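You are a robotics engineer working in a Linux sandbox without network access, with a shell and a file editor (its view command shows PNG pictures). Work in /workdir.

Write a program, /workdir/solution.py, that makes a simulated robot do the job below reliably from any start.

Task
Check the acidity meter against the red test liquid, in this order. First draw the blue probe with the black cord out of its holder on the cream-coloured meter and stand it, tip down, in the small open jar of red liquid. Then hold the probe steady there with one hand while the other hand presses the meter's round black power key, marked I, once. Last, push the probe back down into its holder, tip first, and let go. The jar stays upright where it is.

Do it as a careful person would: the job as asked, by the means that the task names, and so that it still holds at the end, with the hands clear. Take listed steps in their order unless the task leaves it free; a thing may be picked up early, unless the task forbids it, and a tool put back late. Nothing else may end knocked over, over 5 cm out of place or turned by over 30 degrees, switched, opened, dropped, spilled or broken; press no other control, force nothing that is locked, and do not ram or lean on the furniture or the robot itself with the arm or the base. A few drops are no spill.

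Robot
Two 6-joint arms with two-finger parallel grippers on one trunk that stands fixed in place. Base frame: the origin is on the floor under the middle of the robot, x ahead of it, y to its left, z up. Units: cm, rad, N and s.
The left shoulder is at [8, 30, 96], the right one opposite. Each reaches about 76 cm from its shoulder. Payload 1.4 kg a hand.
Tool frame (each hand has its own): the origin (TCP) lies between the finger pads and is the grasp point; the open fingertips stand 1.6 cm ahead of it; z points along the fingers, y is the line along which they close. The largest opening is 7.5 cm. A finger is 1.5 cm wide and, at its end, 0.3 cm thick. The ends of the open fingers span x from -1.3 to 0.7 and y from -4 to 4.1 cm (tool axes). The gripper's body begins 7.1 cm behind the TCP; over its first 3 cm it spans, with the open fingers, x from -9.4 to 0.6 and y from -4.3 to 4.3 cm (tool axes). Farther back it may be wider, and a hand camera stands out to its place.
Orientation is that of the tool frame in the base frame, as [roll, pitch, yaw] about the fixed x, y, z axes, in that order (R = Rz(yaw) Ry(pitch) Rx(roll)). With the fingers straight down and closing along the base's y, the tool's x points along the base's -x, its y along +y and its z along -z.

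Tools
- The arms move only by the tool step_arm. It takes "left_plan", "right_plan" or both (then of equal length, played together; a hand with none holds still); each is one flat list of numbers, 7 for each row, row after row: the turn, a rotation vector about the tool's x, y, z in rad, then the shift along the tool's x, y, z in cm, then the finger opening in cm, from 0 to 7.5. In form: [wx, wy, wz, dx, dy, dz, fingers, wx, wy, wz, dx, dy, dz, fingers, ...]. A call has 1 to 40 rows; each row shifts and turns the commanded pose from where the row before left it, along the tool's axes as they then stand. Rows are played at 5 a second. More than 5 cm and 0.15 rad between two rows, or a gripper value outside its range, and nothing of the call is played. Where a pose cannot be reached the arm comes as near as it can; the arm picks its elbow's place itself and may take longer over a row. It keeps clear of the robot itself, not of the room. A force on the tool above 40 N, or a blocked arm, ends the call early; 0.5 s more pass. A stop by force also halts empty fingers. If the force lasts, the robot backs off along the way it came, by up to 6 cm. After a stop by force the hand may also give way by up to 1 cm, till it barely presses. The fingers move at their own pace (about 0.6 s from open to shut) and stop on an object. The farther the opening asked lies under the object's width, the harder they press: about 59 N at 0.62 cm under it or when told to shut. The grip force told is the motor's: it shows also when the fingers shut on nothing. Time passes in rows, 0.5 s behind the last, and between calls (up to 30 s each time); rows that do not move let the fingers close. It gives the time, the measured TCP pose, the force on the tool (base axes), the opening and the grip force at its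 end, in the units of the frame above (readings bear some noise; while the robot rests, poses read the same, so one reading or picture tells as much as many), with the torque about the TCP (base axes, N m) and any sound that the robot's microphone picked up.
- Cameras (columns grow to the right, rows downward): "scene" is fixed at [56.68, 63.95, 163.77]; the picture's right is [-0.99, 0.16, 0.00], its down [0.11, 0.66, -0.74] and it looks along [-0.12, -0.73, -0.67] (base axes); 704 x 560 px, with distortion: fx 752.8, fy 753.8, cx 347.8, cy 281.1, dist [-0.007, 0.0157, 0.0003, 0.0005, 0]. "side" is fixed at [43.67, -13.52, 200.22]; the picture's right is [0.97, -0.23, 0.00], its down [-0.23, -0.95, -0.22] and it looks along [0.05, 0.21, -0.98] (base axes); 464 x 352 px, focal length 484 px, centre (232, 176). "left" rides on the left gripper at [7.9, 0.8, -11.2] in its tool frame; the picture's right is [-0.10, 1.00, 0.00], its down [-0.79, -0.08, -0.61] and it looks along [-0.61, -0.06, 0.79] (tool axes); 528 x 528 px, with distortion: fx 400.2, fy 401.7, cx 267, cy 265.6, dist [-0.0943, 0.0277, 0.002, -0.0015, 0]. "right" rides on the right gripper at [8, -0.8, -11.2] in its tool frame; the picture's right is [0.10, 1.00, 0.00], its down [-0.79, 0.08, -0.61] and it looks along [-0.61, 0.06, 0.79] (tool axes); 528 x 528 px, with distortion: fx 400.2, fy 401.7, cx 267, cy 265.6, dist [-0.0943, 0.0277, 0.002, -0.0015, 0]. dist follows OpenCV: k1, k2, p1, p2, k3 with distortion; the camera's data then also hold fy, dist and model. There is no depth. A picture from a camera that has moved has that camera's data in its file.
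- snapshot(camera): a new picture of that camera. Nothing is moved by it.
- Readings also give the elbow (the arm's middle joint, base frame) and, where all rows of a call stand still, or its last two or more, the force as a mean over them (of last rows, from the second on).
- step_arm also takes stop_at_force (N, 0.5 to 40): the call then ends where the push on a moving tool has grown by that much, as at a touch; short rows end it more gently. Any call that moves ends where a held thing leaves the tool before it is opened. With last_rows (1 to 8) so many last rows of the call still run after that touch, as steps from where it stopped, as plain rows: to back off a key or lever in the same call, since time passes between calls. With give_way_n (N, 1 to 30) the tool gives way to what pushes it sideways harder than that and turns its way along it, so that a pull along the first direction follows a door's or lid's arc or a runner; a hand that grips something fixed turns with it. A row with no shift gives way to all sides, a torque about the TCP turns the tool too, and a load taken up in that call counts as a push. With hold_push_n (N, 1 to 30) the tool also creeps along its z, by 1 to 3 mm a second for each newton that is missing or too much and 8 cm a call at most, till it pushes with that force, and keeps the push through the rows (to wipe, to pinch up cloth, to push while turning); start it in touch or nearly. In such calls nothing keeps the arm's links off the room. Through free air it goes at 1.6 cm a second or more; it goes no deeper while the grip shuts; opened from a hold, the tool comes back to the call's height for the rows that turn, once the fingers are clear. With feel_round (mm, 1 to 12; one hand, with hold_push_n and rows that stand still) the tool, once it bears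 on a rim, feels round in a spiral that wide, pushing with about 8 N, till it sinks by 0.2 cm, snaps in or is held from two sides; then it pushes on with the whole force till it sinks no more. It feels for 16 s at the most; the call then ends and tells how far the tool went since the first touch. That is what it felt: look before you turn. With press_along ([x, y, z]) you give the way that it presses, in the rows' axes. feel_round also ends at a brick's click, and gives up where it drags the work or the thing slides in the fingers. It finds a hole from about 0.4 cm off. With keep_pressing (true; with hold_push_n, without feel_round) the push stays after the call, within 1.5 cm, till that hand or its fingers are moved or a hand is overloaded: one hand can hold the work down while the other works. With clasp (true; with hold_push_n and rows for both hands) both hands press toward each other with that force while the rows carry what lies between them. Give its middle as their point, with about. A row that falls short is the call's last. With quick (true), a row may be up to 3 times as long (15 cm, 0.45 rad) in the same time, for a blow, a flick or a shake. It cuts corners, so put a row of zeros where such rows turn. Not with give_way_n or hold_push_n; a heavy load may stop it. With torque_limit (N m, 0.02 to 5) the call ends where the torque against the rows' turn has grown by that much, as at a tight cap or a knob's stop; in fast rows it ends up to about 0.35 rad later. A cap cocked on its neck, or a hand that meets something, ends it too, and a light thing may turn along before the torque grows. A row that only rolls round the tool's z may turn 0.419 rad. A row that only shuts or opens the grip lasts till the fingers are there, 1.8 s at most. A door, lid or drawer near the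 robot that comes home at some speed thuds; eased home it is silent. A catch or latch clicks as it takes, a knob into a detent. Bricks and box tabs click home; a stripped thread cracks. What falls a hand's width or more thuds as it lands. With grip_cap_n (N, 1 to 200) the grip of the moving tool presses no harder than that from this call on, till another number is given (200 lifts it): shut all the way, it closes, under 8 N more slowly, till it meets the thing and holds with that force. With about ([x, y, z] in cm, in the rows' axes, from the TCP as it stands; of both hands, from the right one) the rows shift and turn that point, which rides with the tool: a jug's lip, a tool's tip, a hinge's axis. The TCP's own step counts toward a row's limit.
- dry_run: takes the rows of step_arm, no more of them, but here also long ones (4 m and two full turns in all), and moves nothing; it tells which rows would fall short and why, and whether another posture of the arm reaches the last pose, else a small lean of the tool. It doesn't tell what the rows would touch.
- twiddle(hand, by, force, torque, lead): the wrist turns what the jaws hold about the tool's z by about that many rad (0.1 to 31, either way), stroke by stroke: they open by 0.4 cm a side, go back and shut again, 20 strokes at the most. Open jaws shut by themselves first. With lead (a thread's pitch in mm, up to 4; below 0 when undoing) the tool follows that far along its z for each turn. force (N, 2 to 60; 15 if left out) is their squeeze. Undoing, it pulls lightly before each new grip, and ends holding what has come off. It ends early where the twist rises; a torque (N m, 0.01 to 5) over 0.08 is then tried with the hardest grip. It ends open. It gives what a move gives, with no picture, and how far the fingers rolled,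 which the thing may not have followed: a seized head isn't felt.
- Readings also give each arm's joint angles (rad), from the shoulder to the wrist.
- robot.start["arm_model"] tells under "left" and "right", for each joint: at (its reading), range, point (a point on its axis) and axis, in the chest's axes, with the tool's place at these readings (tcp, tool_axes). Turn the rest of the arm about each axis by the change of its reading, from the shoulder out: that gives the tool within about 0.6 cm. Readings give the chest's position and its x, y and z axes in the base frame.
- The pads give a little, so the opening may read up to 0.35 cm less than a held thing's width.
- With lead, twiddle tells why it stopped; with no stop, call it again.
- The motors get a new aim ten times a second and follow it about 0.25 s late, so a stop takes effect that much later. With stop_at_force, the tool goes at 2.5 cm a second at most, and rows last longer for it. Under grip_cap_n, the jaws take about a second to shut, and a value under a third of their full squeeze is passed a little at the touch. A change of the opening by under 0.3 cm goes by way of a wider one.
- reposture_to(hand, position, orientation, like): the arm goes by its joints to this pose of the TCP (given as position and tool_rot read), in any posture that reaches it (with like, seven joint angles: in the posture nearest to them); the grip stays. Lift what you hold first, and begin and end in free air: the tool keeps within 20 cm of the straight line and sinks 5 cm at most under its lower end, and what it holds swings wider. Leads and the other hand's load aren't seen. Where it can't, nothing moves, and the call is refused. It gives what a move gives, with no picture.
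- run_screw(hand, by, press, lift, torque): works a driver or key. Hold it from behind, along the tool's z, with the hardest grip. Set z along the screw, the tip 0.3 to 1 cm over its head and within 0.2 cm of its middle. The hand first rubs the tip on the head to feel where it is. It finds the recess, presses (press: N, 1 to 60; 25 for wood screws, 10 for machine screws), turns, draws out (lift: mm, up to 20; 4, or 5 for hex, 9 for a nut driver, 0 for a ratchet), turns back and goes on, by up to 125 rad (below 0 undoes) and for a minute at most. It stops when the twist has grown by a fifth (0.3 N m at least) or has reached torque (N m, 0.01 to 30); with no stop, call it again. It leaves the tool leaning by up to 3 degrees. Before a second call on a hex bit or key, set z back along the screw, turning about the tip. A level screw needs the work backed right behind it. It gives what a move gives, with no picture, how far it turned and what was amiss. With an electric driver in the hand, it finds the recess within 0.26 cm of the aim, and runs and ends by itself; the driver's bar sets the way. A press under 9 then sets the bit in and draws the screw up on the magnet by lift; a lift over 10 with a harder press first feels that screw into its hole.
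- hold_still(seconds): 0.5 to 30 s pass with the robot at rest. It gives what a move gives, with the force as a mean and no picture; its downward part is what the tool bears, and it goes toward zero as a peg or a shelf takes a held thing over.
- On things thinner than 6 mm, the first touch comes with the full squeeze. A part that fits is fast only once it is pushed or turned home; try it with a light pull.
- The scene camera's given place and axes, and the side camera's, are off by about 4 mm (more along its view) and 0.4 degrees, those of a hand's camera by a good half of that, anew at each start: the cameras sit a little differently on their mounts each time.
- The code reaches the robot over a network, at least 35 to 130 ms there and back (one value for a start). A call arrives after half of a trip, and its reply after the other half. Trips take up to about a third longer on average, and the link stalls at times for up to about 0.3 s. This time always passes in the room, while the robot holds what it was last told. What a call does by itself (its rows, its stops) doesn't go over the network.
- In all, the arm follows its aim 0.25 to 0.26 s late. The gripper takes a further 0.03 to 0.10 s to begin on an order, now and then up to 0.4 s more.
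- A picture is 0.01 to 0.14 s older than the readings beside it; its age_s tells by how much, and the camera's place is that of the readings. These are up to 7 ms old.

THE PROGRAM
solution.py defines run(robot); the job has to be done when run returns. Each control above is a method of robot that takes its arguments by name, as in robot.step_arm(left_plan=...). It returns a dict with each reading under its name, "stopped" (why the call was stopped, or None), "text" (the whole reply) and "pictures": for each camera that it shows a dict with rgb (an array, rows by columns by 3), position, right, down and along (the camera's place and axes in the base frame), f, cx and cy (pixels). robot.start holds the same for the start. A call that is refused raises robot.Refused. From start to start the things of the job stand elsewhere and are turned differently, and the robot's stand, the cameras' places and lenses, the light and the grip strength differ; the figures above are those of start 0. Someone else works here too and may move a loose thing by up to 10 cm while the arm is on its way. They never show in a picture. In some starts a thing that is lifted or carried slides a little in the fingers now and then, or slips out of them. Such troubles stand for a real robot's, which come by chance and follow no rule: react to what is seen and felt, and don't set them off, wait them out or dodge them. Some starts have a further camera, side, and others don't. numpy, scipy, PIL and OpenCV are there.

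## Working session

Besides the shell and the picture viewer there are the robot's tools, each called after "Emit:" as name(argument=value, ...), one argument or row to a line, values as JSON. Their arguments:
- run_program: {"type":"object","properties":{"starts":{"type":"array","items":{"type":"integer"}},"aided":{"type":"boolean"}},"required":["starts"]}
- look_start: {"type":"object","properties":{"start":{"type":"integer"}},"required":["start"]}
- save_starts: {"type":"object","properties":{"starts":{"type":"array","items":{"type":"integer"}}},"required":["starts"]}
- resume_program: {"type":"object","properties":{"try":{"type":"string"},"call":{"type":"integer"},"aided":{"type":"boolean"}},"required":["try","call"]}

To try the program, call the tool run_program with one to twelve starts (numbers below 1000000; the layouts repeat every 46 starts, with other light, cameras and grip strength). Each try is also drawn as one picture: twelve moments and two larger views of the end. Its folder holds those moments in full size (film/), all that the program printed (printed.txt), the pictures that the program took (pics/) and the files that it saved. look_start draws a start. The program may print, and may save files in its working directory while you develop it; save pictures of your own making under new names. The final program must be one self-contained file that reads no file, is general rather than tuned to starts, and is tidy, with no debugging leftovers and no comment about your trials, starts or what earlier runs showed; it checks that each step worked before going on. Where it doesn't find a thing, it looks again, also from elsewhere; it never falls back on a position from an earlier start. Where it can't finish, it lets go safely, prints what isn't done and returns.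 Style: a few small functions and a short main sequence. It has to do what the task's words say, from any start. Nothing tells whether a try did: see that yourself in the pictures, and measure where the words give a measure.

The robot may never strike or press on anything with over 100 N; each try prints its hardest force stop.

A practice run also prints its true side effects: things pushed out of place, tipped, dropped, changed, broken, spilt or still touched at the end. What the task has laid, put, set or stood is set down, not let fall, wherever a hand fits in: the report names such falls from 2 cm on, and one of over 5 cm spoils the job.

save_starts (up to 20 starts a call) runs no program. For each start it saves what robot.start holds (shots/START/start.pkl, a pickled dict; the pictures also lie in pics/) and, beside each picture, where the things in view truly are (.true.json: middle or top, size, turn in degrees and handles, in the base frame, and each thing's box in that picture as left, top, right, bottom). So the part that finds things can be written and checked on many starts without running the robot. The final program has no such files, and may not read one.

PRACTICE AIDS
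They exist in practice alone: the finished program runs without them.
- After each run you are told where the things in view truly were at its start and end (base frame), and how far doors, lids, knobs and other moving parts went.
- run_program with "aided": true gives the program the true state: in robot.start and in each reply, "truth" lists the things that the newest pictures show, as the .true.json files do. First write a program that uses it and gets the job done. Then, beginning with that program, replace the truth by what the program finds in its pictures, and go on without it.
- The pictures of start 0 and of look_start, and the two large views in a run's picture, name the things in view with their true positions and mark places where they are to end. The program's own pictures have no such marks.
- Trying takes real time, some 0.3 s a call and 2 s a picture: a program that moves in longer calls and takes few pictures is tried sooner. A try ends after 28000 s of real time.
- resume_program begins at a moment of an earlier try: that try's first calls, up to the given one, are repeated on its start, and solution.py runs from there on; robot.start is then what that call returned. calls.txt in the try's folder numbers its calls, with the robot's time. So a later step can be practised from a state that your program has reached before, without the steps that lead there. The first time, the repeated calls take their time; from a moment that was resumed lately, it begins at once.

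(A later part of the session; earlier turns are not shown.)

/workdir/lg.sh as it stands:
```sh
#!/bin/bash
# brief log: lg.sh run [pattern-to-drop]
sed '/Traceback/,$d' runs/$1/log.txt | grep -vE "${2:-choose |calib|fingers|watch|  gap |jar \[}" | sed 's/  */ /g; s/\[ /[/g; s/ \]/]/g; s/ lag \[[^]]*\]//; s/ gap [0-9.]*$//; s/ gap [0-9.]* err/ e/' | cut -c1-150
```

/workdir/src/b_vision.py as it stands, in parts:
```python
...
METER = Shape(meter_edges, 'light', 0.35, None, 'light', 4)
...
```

Emit:
run_program(
  starts=[211,187,233,38,39,40,42,43,44,45],
  aided=true,
)

```text
start 211: the program ran to its end; ended at 438 s after 206 calls; force stops 0; side effects: none; picture: runs/032_start211/film.png
truly, at the start (base frame, cm): meter probe middle [78.5, -2.4, 98.5], turned -90.0 degrees; red buffer jar middle [44.6, 12.9, 93.7], turned -92.0 degrees; meter power key middle [74.5, -7.5, 93.4], slid to -0.0 (shut 0.0, open 0.2); probe holder top [78.5, -2.4, 90.9], turned -90.0 degrees; red screw cap middle [52.0, 19.0, 90.7], turned -90.0 degrees; yellow buffer jar middle [57.0, 40.0, 93.7], turned -90.0 degrees; yellow screw cap middle [57.0, 40.0, 97.1], turned -90.0 degrees; sample jar middle [55.0, 50.0, 93.7], turned -90.0 degrees; white screw cap middle [55.0, 50.0, 97.1], turned -90.0 degrees; current knob middle [69.1, -33.0, 93.6], turned to 0.0 degrees (shut 0.0, open 270.0); thumb nut middle [69.5, 30.0, 93.3], turned -90.0 degrees; output key middle [70.0, -27.4, 93.6], slid to -0.0 (shut 0.0, open 0.2); supply power switch middle [69.8, -23.8, 93.5], turned to -12.0 degrees (shut -12.0, open 12.0); thumb nut middle [69.5, 22.0, 93.3], turned -90.0 degrees; counter zero key middle [70.0, -34.2, 98.3], slid to -0.0 (shut 0.0, open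 0.2); green test lead middle [63.6, -46.7, 109.5]
truly, at the end (base frame, cm): meter probe middle [78.1, -2.2, 98.5], turned -99.0 degrees; red buffer jar middle [44.6, 12.9, 93.7], turned -92.0 degrees; meter power key middle [74.6, -7.5, 93.4], slid to -0.0 (shut 0.0, open 0.2); probe holder top [78.3, -2.2, 90.9], turned -87.0 degrees; tube clamp lever middle [47.4, -58.5, 101.0], turned to -0.0 degrees (shut 0.0, open 70.0); pump direction switch middle [51.3, -59.5, 103.9], turned to 0.0 degrees (shut -25.0, open 25.0); pump inlet tube middle [46.5, -57.2, 93.3]; tube connector middle [44.7, -57.9, 90.7], turned -52.0 degrees; white screw cap middle [55.0, 50.0, 97.1], turned -90.0 degrees; pump track shoe middle [48.4, -64.5, 99.5], slid to -0.0 (shut 0.0, open 0.6); yellow screw cap middle [57.0, 40.0, 97.1], turned -90.0 degrees; sample jar middle [55.0, 50.0, 93.7], turned -90.0 degrees; pump rotor middle [48.7, -64.4, 96.2], turned to 0.0 degrees (shut 0.0, open 360.0); flow cell middle [50.1, -69.7, 114.3], turned -90.0 degrees; yellow buffer jar middle [57.0, 40.0, 93.7], turned -90.0 degrees; green test lead middle [63.6, -46.7, 109.5]
truly, parts that move: meter power key slides from 0 (shut) to 2 (open) mm: -0 at the start, -0 to 0.7 on the way, -0 at the end; current knob turns from 0 (shut) to 270 (open) degrees: 0 at the start, 0 to 0 on the way, 0 at the end; output key slides from 0 (shut) to 2 (open) mm: -0 at the start, -0 to -0 on the way, -0 at the end; supply power switch turns from -12 (shut) to 12 (open) degrees: -12 at the start, -12 to -12 on the way, -12 at the end; counter zero key slides from 0 (shut) to 2 (open) mm: -0 at the start, -0 to -0 on the way, -0 at the end; pump speed knob turns from 0 (shut) to 270 (open) degrees: 135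 at the start, 135 to 135 on the way, 135 at the end; calibration key slides from 0 (shut) to 2 (open) mm: -0 at the start, -0 to -0 on the way, -0 at the end; dial turns from 0 (shut) to 355 (open) degrees: 0 at the start, 0 to 0 on the way, 0 at the end
no side
cleared 205 cleared 206

start 187: the program ran to its end; ended at 405 s after 199 calls; force stops 0; side effects: none; picture: runs/032_start187/film.png
truly, at the start (base frame, cm): meter probe middle [78.5, -2.4, 98.5], turned -90.0 degrees; red buffer jar middle [44.4, 5.5, 93.7], turned -151.0 degrees; meter power key middle [74.5, -7.5, 93.4], slid to -0.0 (shut 0.0, open 0.2); probe holder top [78.5, -2.4, 90.9], turned -90.0 degrees; red screw cap middle [52.0, 19.0, 90.7], turned -90.0 degrees; yellow buffer jar middle [57.0, 40.0, 93.7], turned -90.0 degrees; yellow screw cap middle [57.0, 40.0, 97.1], turned -90.0 degrees; sample jar middle [55.0, 50.0, 93.7], turned -90.0 degrees; white screw cap middle [55.0, 50.0, 97.1], turned -90.0 degrees; current knob middle [69.1, -33.0, 93.6], turned to 0.0 degrees (shut 0.0, open 270.0); thumb nut middle [69.5, 30.0, 93.3], turned -90.0 degrees; output key middle [70.0, -27.4, 93.6], slid to -0.0 (shut 0.0, open 0.2); thumb nut middle [69.5, 22.0, 93.3], turned -90.0 degrees; supply power switch middle [69.8, -23.8, 93.5], turned to -12.0 degrees (shut -12.0, open 12.0); counter zero key middle [70.0, -34.2, 98.3], slid to -0.0 (shut 0.0, open 0.2); green test lead middle [63.6, -46.7, 109.5]
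truly, at the end (base frame, cm): meter probe middle [78.6, -2.3, 98.5], turned -104.0 degrees; red buffer jar middle [44.5, 5.4, 93.7], turned -150.0 degrees; meter power key middle [74.5, -7.5, 93.4], slid to -0.0 (shut 0.0, open 0.2); probe holder top [78.4, -2.3, 90.9], turned -89.0 degrees; tube clamp lever middle [47.4, -58.5, 101.0], turned to -0.0 degrees (shut 0.0, open 70.0); pump direction switch middle [51.3, -59.5, 103.9], turned to 0.0 degrees (shut -25.0, open 25.0); pump inlet tube middle [46.5, -57.2, 93.3]; tube connector middle [44.7, -57.9, 90.7], turned -52.0 degrees; white screw cap middle [55.0, 50.0, 97.1], turned -90.0 degrees; yellow screw cap middle [57.0, 40.0, 97.1], turned -90.0 degrees; pump track shoe middle [48.4, -64.5, 99.5], slid to -0.0 (shut 0.0, open 0.6); sample jar middle [55.0, 50.0, 93.7], turned -90.0 degrees; yellow buffer jar middle [57.0, 40.0, 93.7], turned -90.0 degrees; pump rotor middle [48.7, -64.4, 96.2], turned to 0.0 degrees (shut 0.0, open 360.0); flow cell middle [50.1, -69.7, 114.3], turned -90.0 degrees; green test lead middle [63.6, -46.7, 109.5]
truly, parts that move: meter power key slides from 0 (shut) to 2 (open) mm: -0 at the start, -0 to 0.8 on the way, -0 at the end; current knob turns from 0 (shut) to 270 (open) degrees: 0 at the start, 0 to 0 on the way, 0 at the end; output key slides from 0 (shut) to 2 (open) mm: -0 at the start, -0 to -0 on the way, -0 at the end; supply power switch turns from -12 (shut) to 12 (open) degrees: -12 at the start, -12 to -12 on the way, -12 at the end; counter zero key slides from 0 (shut) to 2 (open) mm: -0 at the start, -0 to -0 on the way, -0 at the end; calibration key slides from 0 (shut) to 2 (open) mm: -0 at the start, -0 to -0 on the way, -0 at the end; dial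 turns from 0 (shut) to 355 (open) degrees: 0 at the start, 0 to 0 on the way, 0 at the end; tube clamp lever turns from 0 (shut) to 70 (open) degrees: -0 at the start, -0 to -0 on the way, -0 at the end
no side
cleared 199

start 233: the program ran to its end; ended at 457 s after 230 calls; force stops 0; side effects: none; picture: runs/032_start233/film.png
truly, at the start (base frame, cm): meter probe middle [78.5, -2.4, 98.5], turned -90.0 degrees; red buffer jar middle [44.4, 5.5, 93.7], turned -151.0 degrees; meter power key middle [74.5, -7.5, 93.4], slid to -0.0 (shut 0.0, open 0.2); probe holder top [78.5, -2.4, 90.9], turned -90.0 degrees; red screw cap middle [52.0, 19.0, 90.7], turned -90.0 degrees; yellow buffer jar middle [57.0, 40.0, 93.7], turned -90.0 degrees; yellow screw cap middle [57.0, 40.0, 97.1], turned -90.0 degrees; sample jar middle [55.0, 50.0, 93.7], turned -90.0 degrees; white screw cap middle [55.0, 50.0, 97.1], turned -90.0 degrees; tube clamp lever middle [47.4, -58.5, 101.0], turned to -0.0 degrees (shut 0.0, open 70.0); current knob middle [69.1, -33.0, 93.6], turned to 0.0 degrees (shut 0.0, open 270.0); thumb nut middle [69.5, 30.0, 93.3], turned -90.0 degrees; thumb nut middle [69.5, 22.0, 93.3], turned -90.0 degrees; supply power switch middle [69.8, -23.8, 93.5], turned to -12.0 degrees (shut -12.0, open 12.0); stained titanium electrode middle [71.6, 26.0, 92.2], turned -90.0 degrees; green test lead middle [63.6, -46.7, 109.5]
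truly, at the end (base frame, cm): meter probe middle [78.5, -2.1, 98.5], turned -82.0 degrees; red buffer jar middle [44.6, 5.6, 93.7], turned -151.0 degrees; meter power key middle [74.6, -7.4, 93.4], slid to -0.0 (shut 0.0, open 0.2); probe holder top [78.3, -2.2, 90.9], turned -88.0 degrees; tube clamp lever middle [47.4, -58.5, 101.0], turned to -0.0 degrees (shut 0.0, open 70.0); pump direction switch middle [51.3, -59.5, 103.9], turned to 0.0 degrees (shut -25.0, open 25.0); pump inlet tube middle [46.5, -57.2, 93.3]; tube connector middle [44.7, -57.9, 90.7], turned -52.0 degrees; white screw cap middle [55.0, 50.0, 97.1], turned -90.0 degrees; yellow screw cap middle [57.0, 40.0, 97.1], turned -90.0 degrees; pump track shoe middle [48.4, -64.5, 99.5], slid to -0.0 (shut 0.0, open 0.6); sample jar middle [55.0, 50.0, 93.7], turned -90.0 degrees; yellow buffer jar middle [57.0, 40.0, 93.7], turned -90.0 degrees; green crocodile clip middle [53.8, -65.4, 118.7], turned -90.0 degrees; pump rotor middle [48.7, -64.4, 96.2], turned to 0.0 degrees (shut 0.0, open 360.0); flow cell middle [50.1, -69.7, 114.3], turned -90.0 degrees
truly, parts that move: meter power key slides from 0 (shut) to 2 (open) mm: -0 at the start, -0 to 0.6 on the way, -0 at the end; tube clamp lever turns from 0 (shut) to 70 (open) degrees: -0 at the start, -0 to -0 on the way, -0 at the end; current knob turns from 0 (shut) to 270 (open) degrees: 0 at the start, 0 to 0 on the way, 0 at the end; supply power switch turns from -12 (shut) to 12 (open) degrees: -12 at the start, -12 to -12 on the way, -12 at the end; pump speed knob turns from 0 (shut) to 270 (open) degrees: 135 at the start, 135 to 135 on the way, 135 at the end; calibration key slides from 0 (shut) to 2 (open) mm: -0 at the start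, -0 to -0 on the way, -0 at the end; dial turns from 0 (shut) to 355 (open) degrees: 0 at the start, 0 to 0 on the way, 0 at the end; output key slides from 0 (shut) to 2 (open) mm: -0 at the start, -0 to -0 on the way, -0 at the end
no side
cleared 230

start 38: the program ran to its end; ended at 276 s after 137 calls; force stops 0; side effects: none; picture: runs/032_start38/film.png
truly, at the start (base frame, cm): meter probe middle [68.5, 7.6, 98.5], turned -90.0 degrees; red buffer jar middle [48.0, 7.1, 93.7], turned 57.0 degrees; meter power key middle [64.5, 2.5, 93.4], slid to -0.0 (shut 0.0, open 0.2); probe holder top [68.5, 7.6, 90.9], turned -90.0 degrees; tube clamp lever middle [37.4, -48.5, 101.0], turned to -0.0 degrees (shut 0.0, open 70.0); pump inlet tube middle [36.5, -47.2, 93.3]; tube connector middle [34.7, -47.9, 90.7], turned -52.0 degrees; red screw cap middle [42.0, 29.0, 90.7], turned -90.0 degrees; pump track shoe middle [38.4, -54.5, 99.5], slid to -0.0 (shut 0.0, open 0.6); pump direction switch middle [41.3, -49.5, 103.9], turned to 0.0 degrees (shut -25.0, open 25.0); pump rotor middle [38.7, -54.4, 96.2], turned to 0.0 degrees (shut 0.0, open 360.0); feed tube middle [32.4, -62.0, 94.7]; pump speed knob middle [43.8, -56.6, 104.1], turned to 135.0 degrees (shut 0.0, open 270.0); peristaltic pump middle [46.4, -52.0, 98.2], turned -73.0 degrees; yellow screw cap middle [47.0, 50.0, 97.1], turned -90.0 degrees; yellow buffer jar middle [47.0, 50.0, 93.7], turned -90.0 degrees
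truly, at the end (base frame, cm): meter probe middle [68.8, 7.8, 98.5], turned -90.0 degrees; red buffer jar middle [48.0, 7.1, 93.7], turned 57.0 degrees; meter power key middle [64.6, 2.6, 93.4], slid to -0.0 (shut 0.0, open 0.2); probe holder top [68.6, 7.7, 90.9], turned -90.0 degrees; tube clamp lever middle [37.4, -48.5, 101.0], turned to -0.0 degrees (shut 0.0, open 70.0); pump direction switch middle [41.3, -49.5, 103.9], turned to 0.0 degrees (shut -25.0, open 25.0); green crocodile clip middle [43.8, -55.4, 118.7], turned -90.0 degrees; pump track shoe middle [38.4, -54.5, 99.5], slid to -0.0 (shut 0.0, open 0.6); pump inlet tube middle [36.5, -47.2, 93.3]; flow cell middle [40.1, -59.7, 114.3], turned -90.0 degrees; tube connector middle [34.7, -47.9, 90.7], turned -52.0 degrees; pump rotor middle [38.7, -54.4, 96.2], turned to 0.0 degrees (shut 0.0, open 360.0); pump speed knob middle [43.8, -56.6, 104.1], turned to 135.0 degrees (shut 0.0, open 270.0); cell feed line middle [39.4, -61.7, 102.2]; green test lead middle [53.6, -36.7, 109.5]; yellow screw cap middle [47.0, 50.0, 97.1], turned -90.0 degrees
truly, parts that move: meter power key slides from 0 (shut) to 2 (open) mm: -0 at the start, -0 to 0.6 on the way, -0 at the end; tube clamp lever turns from 0 (shut) to 70 (open) degrees: -0 at the start, -0 to -0 on the way, -0 at the end; pump track shoe slides from 0 (shut) to 6 (open) mm: -0 at the start, -0 to -0 on the way, -0 at the end; pump direction switch turns from -25 (shut) to 25 (open) degrees: 0 at the start, 0 to 0 on the way, 0 at the end; pump rotor turns from 0 (shut) to 360 (open) degrees: 0 at the start, 0 to 0 on the way, 0 at the end; pump speed knob turns from 0 (shut) to 270 (open) degrees: 135 at the start, 135 to 135 on the way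, 135 at the end; stirrer speed dial turns from 0 (shut) to 270 (open) degrees: 0 at the start, 0 to 0 on the way, 0 at the end; calibration key slides from 0 (shut) to 2 (open) mm: -0 at the start, -0 to -0 on the way, -0 at the end
no side
cleared 137

start 39: the program ran to its end; ended at 257 s after 130 calls; force stops 0; side effects: none; picture: runs/032_start39/film.png
truly, at the start (base frame, cm): meter probe middle [68.5, -2.4, 98.5], turned -90.0 degrees; red buffer jar middle [47.3, 3.0, 93.7], turned -115.0 degrees; meter power key middle [64.5, -7.5, 93.4], slid to -0.0 (shut 0.0, open 0.2); probe holder top [68.5, -2.4, 90.9], turned -90.0 degrees; tube clamp lever middle [37.4, -58.5, 101.0], turned to -0.0 degrees (shut 0.0, open 70.0); pump inlet tube middle [36.5, -57.2, 93.3]; red screw cap middle [42.0, 19.0, 90.7], turned -90.0 degrees; yellow screw cap middle [47.0, 40.0, 97.1], turned -90.0 degrees; tube connector middle [34.7, -57.9, 90.7], turned -52.0 degrees; yellow buffer jar middle [47.0, 40.0, 93.7], turned -90.0 degrees; pump rotor middle [38.7, -64.4, 96.2], turned to 0.0 degrees (shut 0.0, open 360.0); white screw cap middle [45.0, 50.0, 97.1], turned -90.0 degrees; sample jar middle [45.0, 50.0, 93.7], turned -90.0 degrees; feed tube middle [32.4, -72.0, 94.7]; peristaltic pump middle [46.4, -62.0, 98.2], turned -73.0 degrees; green test lead middle [53.6, -46.7, 109.5]
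truly, at the end (base frame, cm): meter probe middle [68.7, -2.4, 98.5], turned -91.0 degrees; red buffer jar middle [47.3, 3.0, 93.7], turned -115.0 degrees; meter power key middle [64.5, -7.5, 93.4], slid to -0.0 (shut 0.0, open 0.2); probe holder top [68.5, -2.3, 90.9], turned -90.0 degrees; tube clamp lever middle [37.4, -58.5, 101.0], turned to -0.0 degrees (shut 0.0, open 70.0); pump direction switch middle [41.3, -59.5, 103.9], turned to 0.0 degrees (shut -25.0, open 25.0); yellow screw cap middle [47.0, 40.0, 97.1], turned -90.0 degrees; white screw cap middle [45.0, 50.0, 97.1], turned -90.0 degrees; pump inlet tube middle [36.5, -57.2, 93.3]; green test lead middle [53.6, -46.7, 109.5]; yellow buffer jar middle [47.0, 40.0, 93.7], turned -90.0 degrees; sample jar middle [45.0, 50.0, 93.7], turned -90.0 degrees; tube connector middle [34.7, -57.9, 90.7], turned -52.0 degrees; pump track shoe middle [38.4, -64.5, 99.5], slid to -0.0 (shut 0.0, open 0.6); flow cell middle [40.1, -69.7, 114.3], turned -90.0 degrees; pump rotor middle [38.7, -64.4, 96.2], turned to 0.0 degrees (shut 0.0, open 360.0)
truly, parts that move: meter power key slides from 0 (shut) to 2 (open) mm: -0 at the start, -0 to 0.6 on the way, -0 at the end; tube clamp lever turns from 0 (shut) to 70 (open) degrees: -0 at the start, -0 to -0 on the way, -0 at the end; pump rotor turns from 0 (shut) to 360 (open) degrees: 0 at the start, 0 to 0 on the way, 0 at the end; calibration key slides from 0 (shut) to 2 (open) mm: -0 at the start, -0 to -0 on the way, -0 at the end; dial turns from 0 (shut) to 355 (open) degrees: 0 at the start, 0 to 0 on the way, -0 at the end; supply power switch turns from -12 (shut) to 12 (open) degrees: -12 at the start, -12 to -12 on the way, -12 at the end; output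 key slides from 0 (shut) to 2 (open) mm: -0 at the start, -0 to -0 on the way, -0 at the end; current knob turns from 0 (shut) to 270 (open) degrees: 0 at the start, 0 to 0 on the way, 0 at the end
no side
cleared 130

start 40: the program ran to its end; ended at 426 s after 224 calls; force stops 0; side effects: none; picture: runs/032_start40/film.png
truly, at the start (base frame, cm): meter probe middle [73.5, -7.4, 98.5], turned -90.0 degrees; red buffer jar middle [40.1, -6.5, 93.7], turned -23.0 degrees; meter power key middle [69.5, -12.5, 93.4], slid to -0.0 (shut 0.0, open 0.2); probe holder top [73.5, -7.4, 90.9], turned -90.0 degrees; yellow buffer jar middle [52.0, 35.0, 93.7], turned -90.0 degrees; red screw cap middle [47.0, 14.0, 90.7], turned -90.0 degrees; yellow screw cap middle [52.0, 35.0, 97.1], turned -90.0 degrees; sample jar middle [50.0, 45.0, 93.7], turned -90.0 degrees; white screw cap middle [50.0, 45.0, 97.1], turned -90.0 degrees; supply power switch middle [64.8, -28.8, 93.5], turned to -12.0 degrees (shut -12.0, open 12.0); current knob middle [64.1, -38.0, 93.6], turned to 0.0 degrees (shut 0.0, open 270.0); output key middle [65.0, -32.4, 93.6], slid to -0.0 (shut 0.0, open 0.2); thumb nut middle [64.5, 25.0, 93.3], turned -90.0 degrees; thumb nut middle [64.5, 17.0, 93.3], turned -90.0 degrees; counter zero key middle [65.0, -39.2, 98.3], slid to -0.0 (shut 0.0, open 0.2); bench scale tare button middle [66.1, 42.6, 91.9], slid to -0.0 (shut 0.0, open 0.2)
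truly, at the end (base frame, cm): meter probe middle [73.8, -7.4, 98.5], turned -88.0 degrees; red buffer jar middle [40.2, -6.6, 93.7], turned -23.0 degrees; meter power key middle [69.6, -12.4, 93.4], slid to -0.0 (shut 0.0, open 0.2); probe holder top [73.6, -7.3, 90.9], turned -91.0 degrees; white screw cap middle [50.0, 45.0, 97.1], turned -90.0 degrees; tube clamp lever middle [42.4, -63.5, 101.0], turned to -0.0 degrees (shut 0.0, open 70.0); yellow screw cap middle [52.0, 35.0, 97.1], turned -90.0 degrees; sample jar middle [50.0, 45.0, 93.7], turned -90.0 degrees; pump direction switch middle [46.3, -64.5, 103.9], turned to 0.0 degrees (shut -25.0, open 25.0); pump inlet tube middle [41.5, -62.2, 93.3]; yellow buffer jar middle [52.0, 35.0, 93.7], turned -90.0 degrees; tube connector middle [39.7, -62.9, 90.7], turned -52.0 degrees; green test lead middle [58.6, -51.7, 109.5]; pump track shoe middle [43.4, -69.5, 99.5], slid to -0.0 (shut 0.0, open 0.6); green crocodile clip middle [48.8, -70.4, 118.7], turned -90.0 degrees; pump rotor middle [43.7, -69.4, 96.2], turned to 0.0 degrees (shut 0.0, open 360.0)
truly, parts that move: meter power key slides from 0 (shut) to 2 (open) mm: -0 at the start, -0 to 0.7 on the way, -0 at the end; supply power switch turns from -12 (shut) to 12 (open) degrees: -12 at the start, -12 to -12 on the way, -12 at the end; current knob turns from 0 (shut) to 270 (open) degrees: 0 at the start, 0 to 0 on the way, 0 at the end; output key slides from 0 (shut) to 2 (open) mm: -0 at the start, -0 to -0 on the way, -0 at the end; counter zero key slides from 0 (shut) to 2 (open) mm: -0 at the start, -0 to -0 on the way, -0 at the end; bench scale tare button slides from 0 (shut) to 2 (open) mm: -0 at the start, -0 to -0 on the way, -0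 at the end; calibration key slides from 0 (shut) to 2 (open) mm: -0 at the start, -0 to -0 on the way, -0 at the end; pump speed knob turns from 0 (shut) to 270 (open) degrees: 135 at the start, 135 to 135 on the way, 135 at the end
no side
cleared 224

start 42: the program ran to its end; ended at 360 s after 186 calls; force stops 0; side effects: none; picture: runs/032_start42/film.png
truly, at the start (base frame, cm): meter probe middle [73.5, -7.4, 98.5], turned -90.0 degrees; red buffer jar middle [58.9, 7.3, 93.7], turned 64.0 degrees; meter power key middle [69.5, -12.5, 93.4], slid to -0.0 (shut 0.0, open 0.2); probe holder top [73.5, -7.4, 90.9], turned -90.0 degrees; yellow buffer jar middle [52.0, 35.0, 93.7], turned -90.0 degrees; red screw cap middle [47.0, 14.0, 90.7], turned -90.0 degrees; yellow screw cap middle [52.0, 35.0, 97.1], turned -90.0 degrees; sample jar middle [50.0, 45.0, 93.7], turned -90.0 degrees; white screw cap middle [50.0, 45.0, 97.1], turned -90.0 degrees; supply power switch middle [64.8, -28.8, 93.5], turned to -12.0 degrees (shut -12.0, open 12.0); thumb nut middle [64.5, 25.0, 93.3], turned -90.0 degrees; current knob middle [64.1, -38.0, 93.6], turned to 0.0 degrees (shut 0.0, open 270.0); thumb nut middle [64.5, 17.0, 93.3], turned -90.0 degrees; bench scale tare button middle [66.1, 42.6, 91.9], slid to -0.0 (shut 0.0, open 0.2); salt-crusted titanium electrode middle [67.7, 33.8, 90.0], turned -98.0 degrees; stained titanium electrode middle [66.6, 21.0, 92.2], turned -90.0 degrees
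truly, at the end (base frame, cm): meter probe middle [73.7, -7.3, 98.5], turned -97.0 degrees; red buffer jar middle [58.9, 7.3, 93.7], turned 64.0 degrees; meter power key middle [69.5, -12.5, 93.4], slid to -0.0 (shut 0.0, open 0.2); probe holder top [73.5, -7.4, 90.9], turned -90.0 degrees; white screw cap middle [50.0, 45.0, 97.1], turned -90.0 degrees; yellow screw cap middle [52.0, 35.0, 97.1], turned -90.0 degrees; tube clamp lever middle [42.4, -63.5, 101.0], turned to -0.0 degrees (shut 0.0, open 70.0); sample jar middle [50.0, 45.0, 93.7], turned -90.0 degrees; pump direction switch middle [46.3, -64.5, 103.9], turned to 0.0 degrees (shut -25.0, open 25.0); yellow buffer jar middle [52.0, 35.0, 93.7], turned -90.0 degrees; pump inlet tube middle [41.5, -62.2, 93.3]; tube connector middle [39.7, -62.9, 90.7], turned -52.0 degrees; green test lead middle [58.6, -51.7, 109.5]; pump track shoe middle [43.4, -69.5, 99.5], slid to -0.0 (shut 0.0, open 0.6); green crocodile clip middle [48.8, -70.4, 118.7], turned -90.0 degrees; pump rotor middle [43.7, -69.4, 96.2], turned to 0.0 degrees (shut 0.0, open 360.0)
truly, parts that move: meter power key slides from 0 (shut) to 2 (open) mm: -0 at the start, -0 to 0.6 on the way, -0 at the end; supply power switch turns from -12 (shut) to 12 (open) degrees: -12 at the start, -12 to -12 on the way, -12 at the end; current knob turns from 0 (shut) to 270 (open) degrees: 0 at the start, 0 to 0 on the way, 0 at the end; bench scale tare button slides from 0 (shut) to 2 (open) mm: -0 at the start, -0 to -0 on the way, -0 at the end; calibration key slides from 0 (shut) to 2 (open) mm: -0 at the start, -0 to -0 on the way, -0 at the end; dial turns from 0 (shut) to 355 (open) degrees: 0 at the start, 0 to 0 on the way, 0 at the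 end; output key slides from 0 (shut) to 2 (open) mm: -0 at the start, -0 to -0 on the way, -0 at the end; counter zero key slides from 0 (shut) to 2 (open) mm: -0 at the start, -0 to -0 on the way, -0 at the end
no side
cleared 186

start 43: the program ran to its end; ended at 306 s after 174 calls; force stops 0; side effects: none; picture: runs/032_start43/film.png
truly, at the start (base frame, cm): meter probe middle [68.5, -12.4, 98.5], turned -90.0 degrees; red buffer jar middle [54.2, 4.8, 93.7], turned 172.0 degrees; meter power key middle [64.5, -17.5, 93.4], slid to -0.0 (shut 0.0, open 0.2); probe holder top [68.5, -12.4, 90.9], turned -90.0 degrees; yellow screw cap middle [47.0, 30.0, 97.1], turned -90.0 degrees; white screw cap middle [45.0, 40.0, 97.1], turned -90.0 degrees; yellow buffer jar middle [47.0, 30.0, 93.7], turned -90.0 degrees; sample jar middle [45.0, 40.0, 93.7], turned -90.0 degrees; red screw cap middle [42.0, 9.0, 90.7], turned -90.0 degrees; green test lead middle [53.6, -56.7, 109.5]; thumb nut middle [59.5, 20.0, 93.3], turned -90.0 degrees; bench scale tare button middle [61.1, 37.6, 91.9], slid to -0.0 (shut 0.0, open 0.2); peristaltic pump middle [46.4, -72.0, 98.2], turned -73.0 degrees; thumb nut middle [59.5, 12.0, 93.3], turned -90.0 degrees; salt-crusted titanium electrode middle [62.7, 28.8, 90.0], turned -98.0 degrees; tube fitting middle [63.5, 21.0, 91.2], turned -90.0 degrees
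truly, at the end (base frame, cm): meter probe middle [68.7, -12.3, 98.5], turned -91.0 degrees; red buffer jar middle [54.2, 4.8, 93.7], turned 172.0 degrees; meter power key middle [64.5, -17.4, 93.4], slid to -0.0 (shut 0.0, open 0.2); probe holder top [68.5, -12.3, 90.9], turned -90.0 degrees; white screw cap middle [45.0, 40.0, 97.1], turned -90.0 degrees; sample jar middle [45.0, 40.0, 93.7], turned -90.0 degrees; yellow screw cap middle [47.0, 30.0, 97.1], turned -90.0 degrees; yellow buffer jar middle [47.0, 30.0, 93.7], turned -90.0 degrees; green test lead middle [53.6, -56.7, 109.5]; tube clamp lever middle [37.4, -68.5, 101.0], turned to -0.0 degrees (shut 0.0, open 70.0); pump direction switch middle [41.3, -69.5, 103.9], turned to 0.0 degrees (shut -25.0, open 25.0); pump inlet tube middle [36.5, -67.2, 93.3]; tube connector middle [34.7, -67.9, 90.7], turned -52.0 degrees; counter zero key middle [60.0, -44.2, 98.3], slid to -0.0 (shut 0.0, open 0.2); green banana plug middle [62.7, -40.2, 102.5], turned -90.0 degrees; current knob middle [59.1, -43.0, 93.6], turned to 0.0 degrees (shut 0.0, open 270.0)
truly, parts that move: meter power key slides from 0 (shut) to 2 (open) mm: -0 at the start, -0 to 0.7 on the way, -0 at the end; bench scale tare button slides from 0 (shut) to 2 (open) mm: -0 at the start, -0 to -0 on the way, -0 at the end; current knob turns from 0 (shut) to 270 (open) degrees: 0 at the start, 0 to 0 on the way, 0 at the end; heat knob turns from 0 (shut) to 270 (open) degrees: 0 at the start, 0 to 0 on the way, 0 at the end; calibration key slides from 0 (shut) to 2 (open) mm: -0 at the start, -0 to -0 on the way, -0 at the end; dial turns from 0 (shut) to 355 (open) degrees: 0 at the start, 0 to 0 on the way, 0 at the end; supply power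 switch turns from -12 (shut) to 12 (open) degrees: -12 at the start, -12 to -12 on the way, -12 at the end; output key slides from 0 (shut) to 2 (open) mm: -0 at the start, -0 to -0 on the way, -0 at the end
no side
cleared 174

start 44: the program ran to its end; ended at 350 s after 181 calls; force stops 0; side effects: none; picture: runs/032_start44/film.png
truly, at the start (base frame, cm): meter probe middle [68.5, 7.6, 98.5], turned -90.0 degrees; red buffer jar middle [47.8, 7.3, 93.7], turned -81.0 degrees; meter power key middle [64.5, 2.5, 93.4], slid to -0.0 (shut 0.0, open 0.2); probe holder top [68.5, 7.6, 90.9], turned -90.0 degrees; tube clamp lever middle [37.4, -48.5, 101.0], turned to -0.0 degrees (shut 0.0, open 70.0); pump inlet tube middle [36.5, -47.2, 93.3]; tube connector middle [34.7, -47.9, 90.7], turned -52.0 degrees; red screw cap middle [42.0, 29.0, 90.7], turned -90.0 degrees; pump direction switch middle [41.3, -49.5, 103.9], turned to 0.0 degrees (shut -25.0, open 25.0); feed tube middle [32.4, -62.0, 94.7]; tube connector middle [38.7, -61.7, 97.0], turned -96.0 degrees; pump speed knob middle [43.8, -56.6, 104.1], turned to 135.0 degrees (shut 0.0, open 270.0); flow cell middle [40.1, -59.7, 114.3], turned -90.0 degrees; peristaltic pump middle [46.4, -52.0, 98.2], turned -73.0 degrees; yellow screw cap middle [47.0, 50.0, 97.1], turned -90.0 degrees; green crocodile clip middle [43.8, -55.4, 118.7], turned -90.0 degrees
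truly, at the end (base frame, cm): meter probe middle [68.4, 7.8, 98.5], turned -59.0 degrees; red buffer jar middle [47.5, 6.9, 93.7], turned -80.0 degrees; meter power key middle [64.6, 2.6, 93.4], slid to -0.0 (shut 0.0, open 0.2); probe holder top [68.6, 7.6, 90.9], turned -90.0 degrees; tube clamp lever middle [37.4, -48.5, 101.0], turned to -0.0 degrees (shut 0.0, open 70.0); pump direction switch middle [41.3, -49.5, 103.9], turned to 0.0 degrees (shut -25.0, open 25.0); pump track shoe middle [38.4, -54.5, 99.5], slid to -0.0 (shut 0.0, open 0.6); green crocodile clip middle [43.8, -55.4, 118.7], turned -90.0 degrees; pump inlet tube middle [36.5, -47.2, 93.3]; flow cell middle [40.1, -59.7, 114.3], turned -90.0 degrees; tube connector middle [34.7, -47.9, 90.7], turned -52.0 degrees; pump rotor middle [38.7, -54.4, 96.2], turned to 0.0 degrees (shut 0.0, open 360.0); pump speed knob middle [43.8, -56.6, 104.1], turned to 135.0 degrees (shut 0.0, open 270.0); cell feed line middle [39.4, -61.7, 102.2]; green test lead middle [53.6, -36.7, 109.5]; feed tube middle [32.4, -62.0, 94.7]
truly, parts that move: meter power key slides from 0 (shut) to 2 (open) mm: -0 at the start, -0 to 0.7 on the way, -0 at the end; tube clamp lever turns from 0 (shut) to 70 (open) degrees: -0 at the start, -0 to -0 on the way, -0 at the end; pump direction switch turns from -25 (shut) to 25 (open) degrees: 0 at the start, 0 to 0 on the way, 0 at the end; pump speed knob turns from 0 (shut) to 270 (open) degrees: 135 at the start, 135 to 135 on the way, 135 at the end; calibration key slides from 0 (shut) to 2 (open) mm: -0 at the start, -0 to -0 on the way, -0 at the end; dial turns from 0 (shut) to 355 (open) degrees: 0 at the start, 0 to 0 on the way, -0 at the end; supply power switch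 turns from -12 (shut) to 12 (open) degrees: -12 at the start, -12 to -12 on the way, -12 at the end; output key slides from 0 (shut) to 2 (open) mm: -0 at the start, -0 to -0 on the way, -0 at the end
no side
cleared 181

start 45: the program ran to its end; ended at 306 s after 165 calls; force stops 0; side effects: none; picture: runs/032_start45/film.png
truly, at the start (base frame, cm): meter probe middle [73.5, -7.4, 98.5], turned -90.0 degrees; red buffer jar middle [50.5, 4.4, 93.7], turned -61.0 degrees; meter power key middle [69.5, -12.5, 93.4], slid to -0.0 (shut 0.0, open 0.2); probe holder top [73.5, -7.4, 90.9], turned -90.0 degrees; yellow buffer jar middle [52.0, 35.0, 93.7], turned -90.0 degrees; red screw cap middle [47.0, 14.0, 90.7], turned -90.0 degrees; yellow screw cap middle [52.0, 35.0, 97.1], turned -90.0 degrees; sample jar middle [50.0, 45.0, 93.7], turned -90.0 degrees; white screw cap middle [50.0, 45.0, 97.1], turned -90.0 degrees; thumb nut middle [64.5, 25.0, 93.3], turned -90.0 degrees; supply power switch middle [64.8, -28.8, 93.5], turned to -12.0 degrees (shut -12.0, open 12.0); current knob middle [64.1, -38.0, 93.6], turned to 0.0 degrees (shut 0.0, open 270.0); output key middle [65.0, -32.4, 93.6], slid to -0.0 (shut 0.0, open 0.2); thumb nut middle [64.5, 17.0, 93.3], turned -90.0 degrees; counter zero key middle [65.0, -39.2, 98.3], slid to -0.0 (shut 0.0, open 0.2); bench scale tare button middle [66.1, 42.6, 91.9], slid to -0.0 (shut 0.0, open 0.2)
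truly, at the end (base frame, cm): meter probe middle [73.4, -7.4, 98.5], turned -82.0 degrees; red buffer jar middle [50.5, 4.4, 93.7], turned -62.0 degrees; meter power key middle [69.4, -12.5, 93.4], slid to -0.0 (shut 0.0, open 0.2); probe holder top [73.2, -7.3, 90.9], turned -88.0 degrees; white screw cap middle [50.0, 45.0, 97.1], turned -90.0 degrees; yellow screw cap middle [52.0, 35.0, 97.1], turned -90.0 degrees; tube clamp lever middle [42.4, -63.5, 101.0], turned to -0.0 degrees (shut 0.0, open 70.0); sample jar middle [50.0, 45.0, 93.7], turned -90.0 degrees; pump direction switch middle [46.3, -64.5, 103.9], turned to 0.0 degrees (shut -25.0, open 25.0); yellow buffer jar middle [52.0, 35.0, 93.7], turned -90.0 degrees; pump inlet tube middle [41.5, -62.2, 93.3]; tube connector middle [39.7, -62.9, 90.7], turned -52.0 degrees; green test lead middle [58.6, -51.7, 109.5]; pump track shoe middle [43.4, -69.5, 99.5], slid to -0.0 (shut 0.0, open 0.6); green crocodile clip middle [48.8, -70.4, 118.7], turned -90.0 degrees; pump rotor middle [43.7, -69.4, 96.2], turned to 0.0 degrees (shut 0.0, open 360.0)
truly, parts that move: meter power key slides from 0 (shut) to 2 (open) mm: -0 at the start, -0 to 0.7 on the way, -0 at the end; supply power switch turns from -12 (shut) to 12 (open) degrees: -12 at the start, -12 to -12 on the way, -12 at the end; current knob turns from 0 (shut) to 270 (open) degrees: 0 at the start, 0 to 0 on the way, 0 at the end; output key slides from 0 (shut) to 2 (open) mm: -0 at the start, -0 to -0 on the way, -0 at the end; counter zero key slides from 0 (shut) to 2 (open) mm: -0 at the start, -0 to -0 on the way, -0 at the end; bench scale tare button slides from 0 (shut) to 2 (open) mm: -0 at the start, -0 to -0 on the way, -0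 at the end; calibration key slides from 0 (shut) to 2 (open) mm: -0 at the start, -0 to -0 on the way, -0 at the end; pump speed knob turns from 0 (shut) to 270 (open) degrees: 135 at the start, 135 to 135 on the way, 135 at the end
no side
cleared 164 cleared 165
```

```bash
cd /workdir; cat > sm.sh <<'E'
#!/bin/bash
# one-line summary per run
for r in runs/$1_*; do echo -n "${r:5}: "; awk '/ (take|let_go|enter_holder|carry|press|clear_hands) /||/clear_hands$/{printf "%s%s@%s ", substr($3,1,3), substr($4,1,1), $1} /TROUBLE/ && !/find_jar/ && !/choose the/{printf "\n   !! %s\n", substr($0,1,140)} /ELBOW/{e++} /METER/{m=$4$5$6$7$8} END{print "elbow",e+0, "meter", m}' $r/log.txt; done
E
chmod +x sm.sh; ./sm.sh 032
```

```text
032_start187: takr@18 carr@42 letr@62 takl@67 prer@93 letl@127 takr@132 carr@157 entr@161 letr@190 cle@195 elbow 0 meter [-0.080.08-0.]1.5
032_start211: takr@18 carr@36 letr@62 takl@67 prer@91 letl@123 takr@128 carr@155 entr@158 cle@182 carr@183 carr@183 letr@195 cle@205 elbow 0 meter [-0.230.17-0.]3.6
032_start233: takr@18 carr@40 letr@62 takl@67 letl@78 letl@89 prer@114 letl@148 takr@153 carr@179 entr@183 letr@221 cle@226 elbow 0 meter [-0.210.2-0.]2.2
032_start38: takl@18 carl@35 prer@61 carl@99 entl@102 letl@129 cle@134 elbow 0 meter [0.070.08-0.]
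032_start39: takl@18 carl@37 prer@59 carl@96 entl@99 letl@122 cle@127 elbow 0 meter 
032_start40: takr@18 carr@33 letr@52 takl@57 prer@82 letl@112 takr@117 carr@138 entr@142 entr@167 entr@188 letr@216 cle@221 elbow 0 meter [0.120.080.]-1.0
032_start42: takr@18 carr@36 letr@58 takl@63 prer@87 letl@119 takr@124 carr@149 entr@152 letr@178 cle@183 elbow 0 meter 
032_start43: takl@18 carl@34 prer@59 carl@95 entl@98 letl@165 cle@170 elbow 0 meter [-0.030.09-0.]1.0
032_start44: takl@18 carl@39 letl@57 takl@62 letl@72 letl@83 prer@106 carl@144 entl@147 letl@173 cle@178 elbow 0 meter [0.070.040.]-0.1
032_start45: takl@18 carl@38 prer@71 carl@111 entl@115 
   !! 154   278      TROUBLE stand_in_holder the probe does not go home 
cle@154 letl@155 cle@164 elbow 0 meter [-0.230.09-0.]1.7
```

```bash
cd /workdir; sed -i 's/s\/ gap \[0-9.\]\*\$\/\/; //' lg.sh; D="watch|jar \[|fingers|calib|choose [lr]|  gap|meter\?"; ./lg.sh 032_start211 "$D" | awk '$1>=155' | cut -c1-130 | head -60; ./lg.sh 032_start45 "$D" | awk '$1>=128' | cut -c1-130
```

```text
155 329 probe [-32.72 15.66 17.06] tip [-33.31 14.57 9.67] tilt 9.5 [0.46 0.92 0.15] TRUE [-33.3 15.9 16.8] tilt 9
155 329 held [-1.27 0.25 12.69] pitch -15 gap 1.4
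155 329 stand_in_holder right
155 329 carry right
156 335 follow l [-55.12 43.11 25.71] [18. 55. -0.] el 1.44 e [-0.13 -0.09 0.04]
157 344 follow r [-0.79 0. 11.49] [21. -27. 2.] el 0.81 e [0.04 0.03 -0.36]
158 351 follow l [-17.55 9.52 15.76] [-33. 34. 1.] el 0.81 e [0.04 -0.11 0.09]
158 351 enter_holder right
158 351 line_up right
161 351 probe [-2.19 0.04 19.9] tip [-0.91 0.94 12.56] tilt 12.1 [0.46 0.79 0.] TRUE [-2.4 0.2 19.4] tilt 13
161 351 held [-1.68 -0.15 11.63] pitch -15 gap 1.4
162 359 follow r [-1.31 -0.08 9.5] [21. -14. -0.] el 0.44 e [0.08 0.18 -0.79]
163 361 steer r [3, 4] [-0.99 -0.1 10.85] [20. -16. -0.] el 0.42 gap 1.4
164 363 steer r [3, 4] [-0.58 -0.05 12.4] [20. -20. -0.] el 0.46 gap 1.4
165 364 steer r [3, 4] [-0.47 -0.08 12.66] [20. -20. -0.] el 0.45 gap 1.4
166 366 steer r [3, 4] [-0.44 0.13 13.02] [21. -21. -0.] el 0.45 gap 1.4
169 366 probe [-0.82 -0.19 19.75] tip [-0.01 0.06 12.3] tilt 6.5 [0.46 0.98 0.] TRUE [-1.1 -0.1 19.8] tilt 7
169 366 held [-1.8 -0.03 12.3] pitch -15 gap 1.4
170 369 steer r [1] [-0.08 0.08 12.58] [21. -21. -0.] el 0.44 gap 1.4
171 370 steer r [1] [0. 0.1 12.72] [21. -22. -0.] el 0.43 gap 1.4
172 372 steer r [1] [0.07 0.13 11.85] [21. -21. -0.] el 0.43 gap 1.4
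173 374 steer r [1] [0.01 0.15 10.7] [21. -20. -0.] el 0.47 gap 1.4
174 375 steer r [1] [0.09 0.19 10.73] [21. -20. -0.] el 0.45 gap 1.4
175 377 steer r [1] [0.14 0.24 9.91] [21. -20. -0.] el 0.44 gap 1.4
176 379 steer r [1] [0.19 0.21 9.42] [21. -19. -0.] el 0.41 gap 1.4
177 380 steer r [3, 4] [-0.29 0.11 7.34] [21. -16. -0.] el 0.45 gap 1.4
178 382 steer r [3, 4] [-0.36 -0. 7.33] [21. -15. -0.] el 0.44 gap 1.4
179 383 steer r [3, 4] [-0.41 0.04 7.27] [21. -15. -0.] el 0.47 gap 1.4
182 383 probe [-0.48 0.12 15.45] tip [-0.4 0.11 7.95] tilt 0.6 [0.48 0.85 0.] TRUE [-0.6 0.2 14.8] tilt 1
182 383 held [-1.81 -0.05 11.53] pitch -15 gap 1.4
182 383 TROUBLE choose the right arm has no room there 
182 383 clear_hands
183 386 stand_in_jar right
183 386 carry right
183 386 lift_out right
183 386 TROUBLE choose the right arm has no room there 
183 386 stand_in_holder right
183 386 carry right
183 386 lift_out right
183 386 TROUBLE choose the right arm has no room there 
184 389 steer r [1] [-0.5 0.07 7.61] [21. -15. -1.] el 0.48 gap 1.4
185 390 steer r [1] [-0.49 0.18 6.9] [21. -15. -1.] el 0.44 gap 1.4
186 392 steer r [1] [-0.43 0.18 6.43] [21. -14. -1.] el 0.43 gap 1.4
187 394 steer r [1] [-0.48 0.2 5.7] [21. -14. -1.] el 0.42 gap 1.4
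188 395 steer r [1] [-0.47 0.16 5.07] [21. -13. -1.] el 0.42 gap 1.4
189 397 steer r [1] [-0.54 0.14 4.13] [21. -13. -1.] el 0.47 gap 1.4
190 399 steer r [1] [-0.58 0.13 3.92] [21. -12. -1.] el 0.47 gap 1.4
191 400 steer r [1] [-0.57 0.04 3.17] [21. -12. -1.] el 0.46 gap 1.4
192 402 steer r [1] [-0.6 0.05 2.36] [21. -11. -1.] el 0.46 gap 1.4
193 404 steer r [1] [-0.64 0.15 2.01] [21. -11. -1.] el 0.47 gap 1.4
194 405 steer r [1] [-0.52 0.17 1.72] [21. -11. -1.] el 0.43 gap 1.4
195 407 steer r [1] [-0.46 0.22 1.71] [21. -11. -1.] el 0.42 gap 1.4
195 407 let_go right
198 419 follow r [-6.23 -1.93 17.18] [22. -10. -1.] el 1.13 e [0.13 0.03 -0.62]
201 419 probe [-0.32 0.11 8.49] tip [-0.17 0. 1.] tilt 1.4 [0.1 0.42 0.02] TRUE [-0.4 0.2 8.5] tilt 0
201 419 probe [-34.28 15.55 7.81] tip [-35.03 14.4 0.43] tilt 10.5 [0. 0. 0.12] TRUE [-0.4 0.2 8.5] tilt 0
203 431 follow r [-55.04 -38.41 26.46] [-17. 56. -0.] el 1.41 e [-0.02 -0.12 0.16]
204 437 follow l [-55.09 43.3 25.7] [19. 56. -0.] el 1.43 e [-0.1 0.24 -0.01]
205 437 probe [-0.49 0.21 8.6] tip [-0.38 0.34 1.11] tilt 1.3 [0.46] TRUE [-0.4 0.2 8.5] tilt 0
205 437 probe [-34.23 15.52 7.81] tip [-34.96 14.36 0.43] tilt 10.6 [0.15] TRUE [-0.4 0.2 8.5] tilt 0
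128 250 steer l [1] [-0.08 0.25 9.03] [-6. -19. -4.] el 0.74 gap 1.43
129 252 steer l [1] [-0.17 0.05 8.38] [-7. -19. -3.] el 0.75 gap 1.43
130 254 steer l [1] [-0.14 0.04 7.68] [-7. -19. -3.] el 0.75 gap 1.43
131 255 steer l [1] [-0.22 0.02 7.] [-7. -18. -3.] el 0.75 gap 1.43
132 257 steer l [1] [-0.13 0.03 6.54] [-7. -18. -3.] el 0.75 gap 1.43
135 257 probe [-1.04 0.62 14.03] tip [-0.02 0. 6.62] tilt 9.1 [0.46 0.79 0.52] TRUE [-1.2 0.5 14.] tilt 10
135 257 held [-0.6 0.21 12.5] pitch -9 gap 1.43
136 262 follow l [0.33 -0.21 3.49] [-7. -15. -2.] el 0.62 e [-0.2 0.13 1.63]
137 264 steer l [1] [0.47 -0.23 3.45] [-7. -15. -2.] el 0.62 gap 1.43
138 265 steer l [1] [0.49 -0.28 3.36] [-7. -15. -2.] el 0.62 gap 1.43
139 267 steer l [1] [0.52 -0.32 3.28] [-7. -16. -2.] el 0.62 gap 1.43
142 267 probe [-0.46 0.27 10.93] tip [0.15 -0.1 3.47] tilt 5.4 [0.4 0.56 0.35] TRUE [-0.6 0.2 10.9] tilt 6
142 267 held [-0.38 0.2 12.27] pitch -11 gap 1.43
143 269 steer l [1] [0.51 -0.33 3.4] [-7. -16. -2.] el 0.62 gap 1.43
144 271 steer l [1] [0.56 -0.38 3.29] [-7. -16. -2.] el 0.62 gap 1.43
145 272 steer l [1] [0.65 -0.37 3.2] [-7. -16. -2.] el 0.62 gap 1.43
148 272 probe [-0.43 0.27 10.7] tip [0.21 -0.1 3.23] tilt 5.7 [0.4 0.5 0.33] TRUE [-0.5 0.2 10.7] tilt 6
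148 272 held [-0.3 0.18 12.21] pitch -11 gap 1.43
149 275 steer l [1] [0.75 -0.46 3.2] [-7. -17. -3.] el 0.62 gap 1.43
150 276 steer l [1] [0.8 -0.49 3.08] [-7. -17. -3.] el 0.63 gap 1.43
151 278 steer l [1] [0.88 -0.48 2.93] [-7. -17. -3.] el 0.63 gap 1.43
154 278 probe [-0.39 0.28 10.45] tip [0.21 -0.06 2.98] tilt 5.3 [0.35 0.52 0.27] TRUE [-0.5 0.2 10.5] tilt 6
154 278 held [-0.36 0.13 12.1] pitch -12 gap 1.43
154 278 TROUBLE stand_in_holder the probe does not go home 
154 278 clear_hands
155 280 let_go left
157 288 follow l [-5.12 1.29 17.8] [-7. -14. -2.] el 1.02 e [-0.02 0.07 -0.67]
160 288 probe [0.03 -0.13 8.52] tip [-0.05 -0.12 1.02] tilt 0.6 [0.02 0.42 0.42] TRUE [-0.1 0. 8.5] tilt 0
162 301 follow l [-50.13 46.97 24.1] [17. 61. 0.] el 1.45 e [-0.36 -0.02 -0.24]
163 306 follow r [-49.69 -32.55 24.82] [-18. 60. -1.] el 1.44 e [-0.25 0.07 -0.02]
164 306 METER [-0.23 0.09 -0.] 1.7
164 306 probe [-0.23 0.08 8.65] tip [-0.32 -0.02 1.15] tilt 1.0 [0.44] TRUE [-0.1 0. 8.5] tilt 0
164 306 put_back
164 306 clear_hands
165 306 probe [-0.18 0.05 8.54] tip [-0.28 0.02 1.04] tilt 0.7 [0.46] TRUE [-0.1 0. 8.5] tilt 0
```

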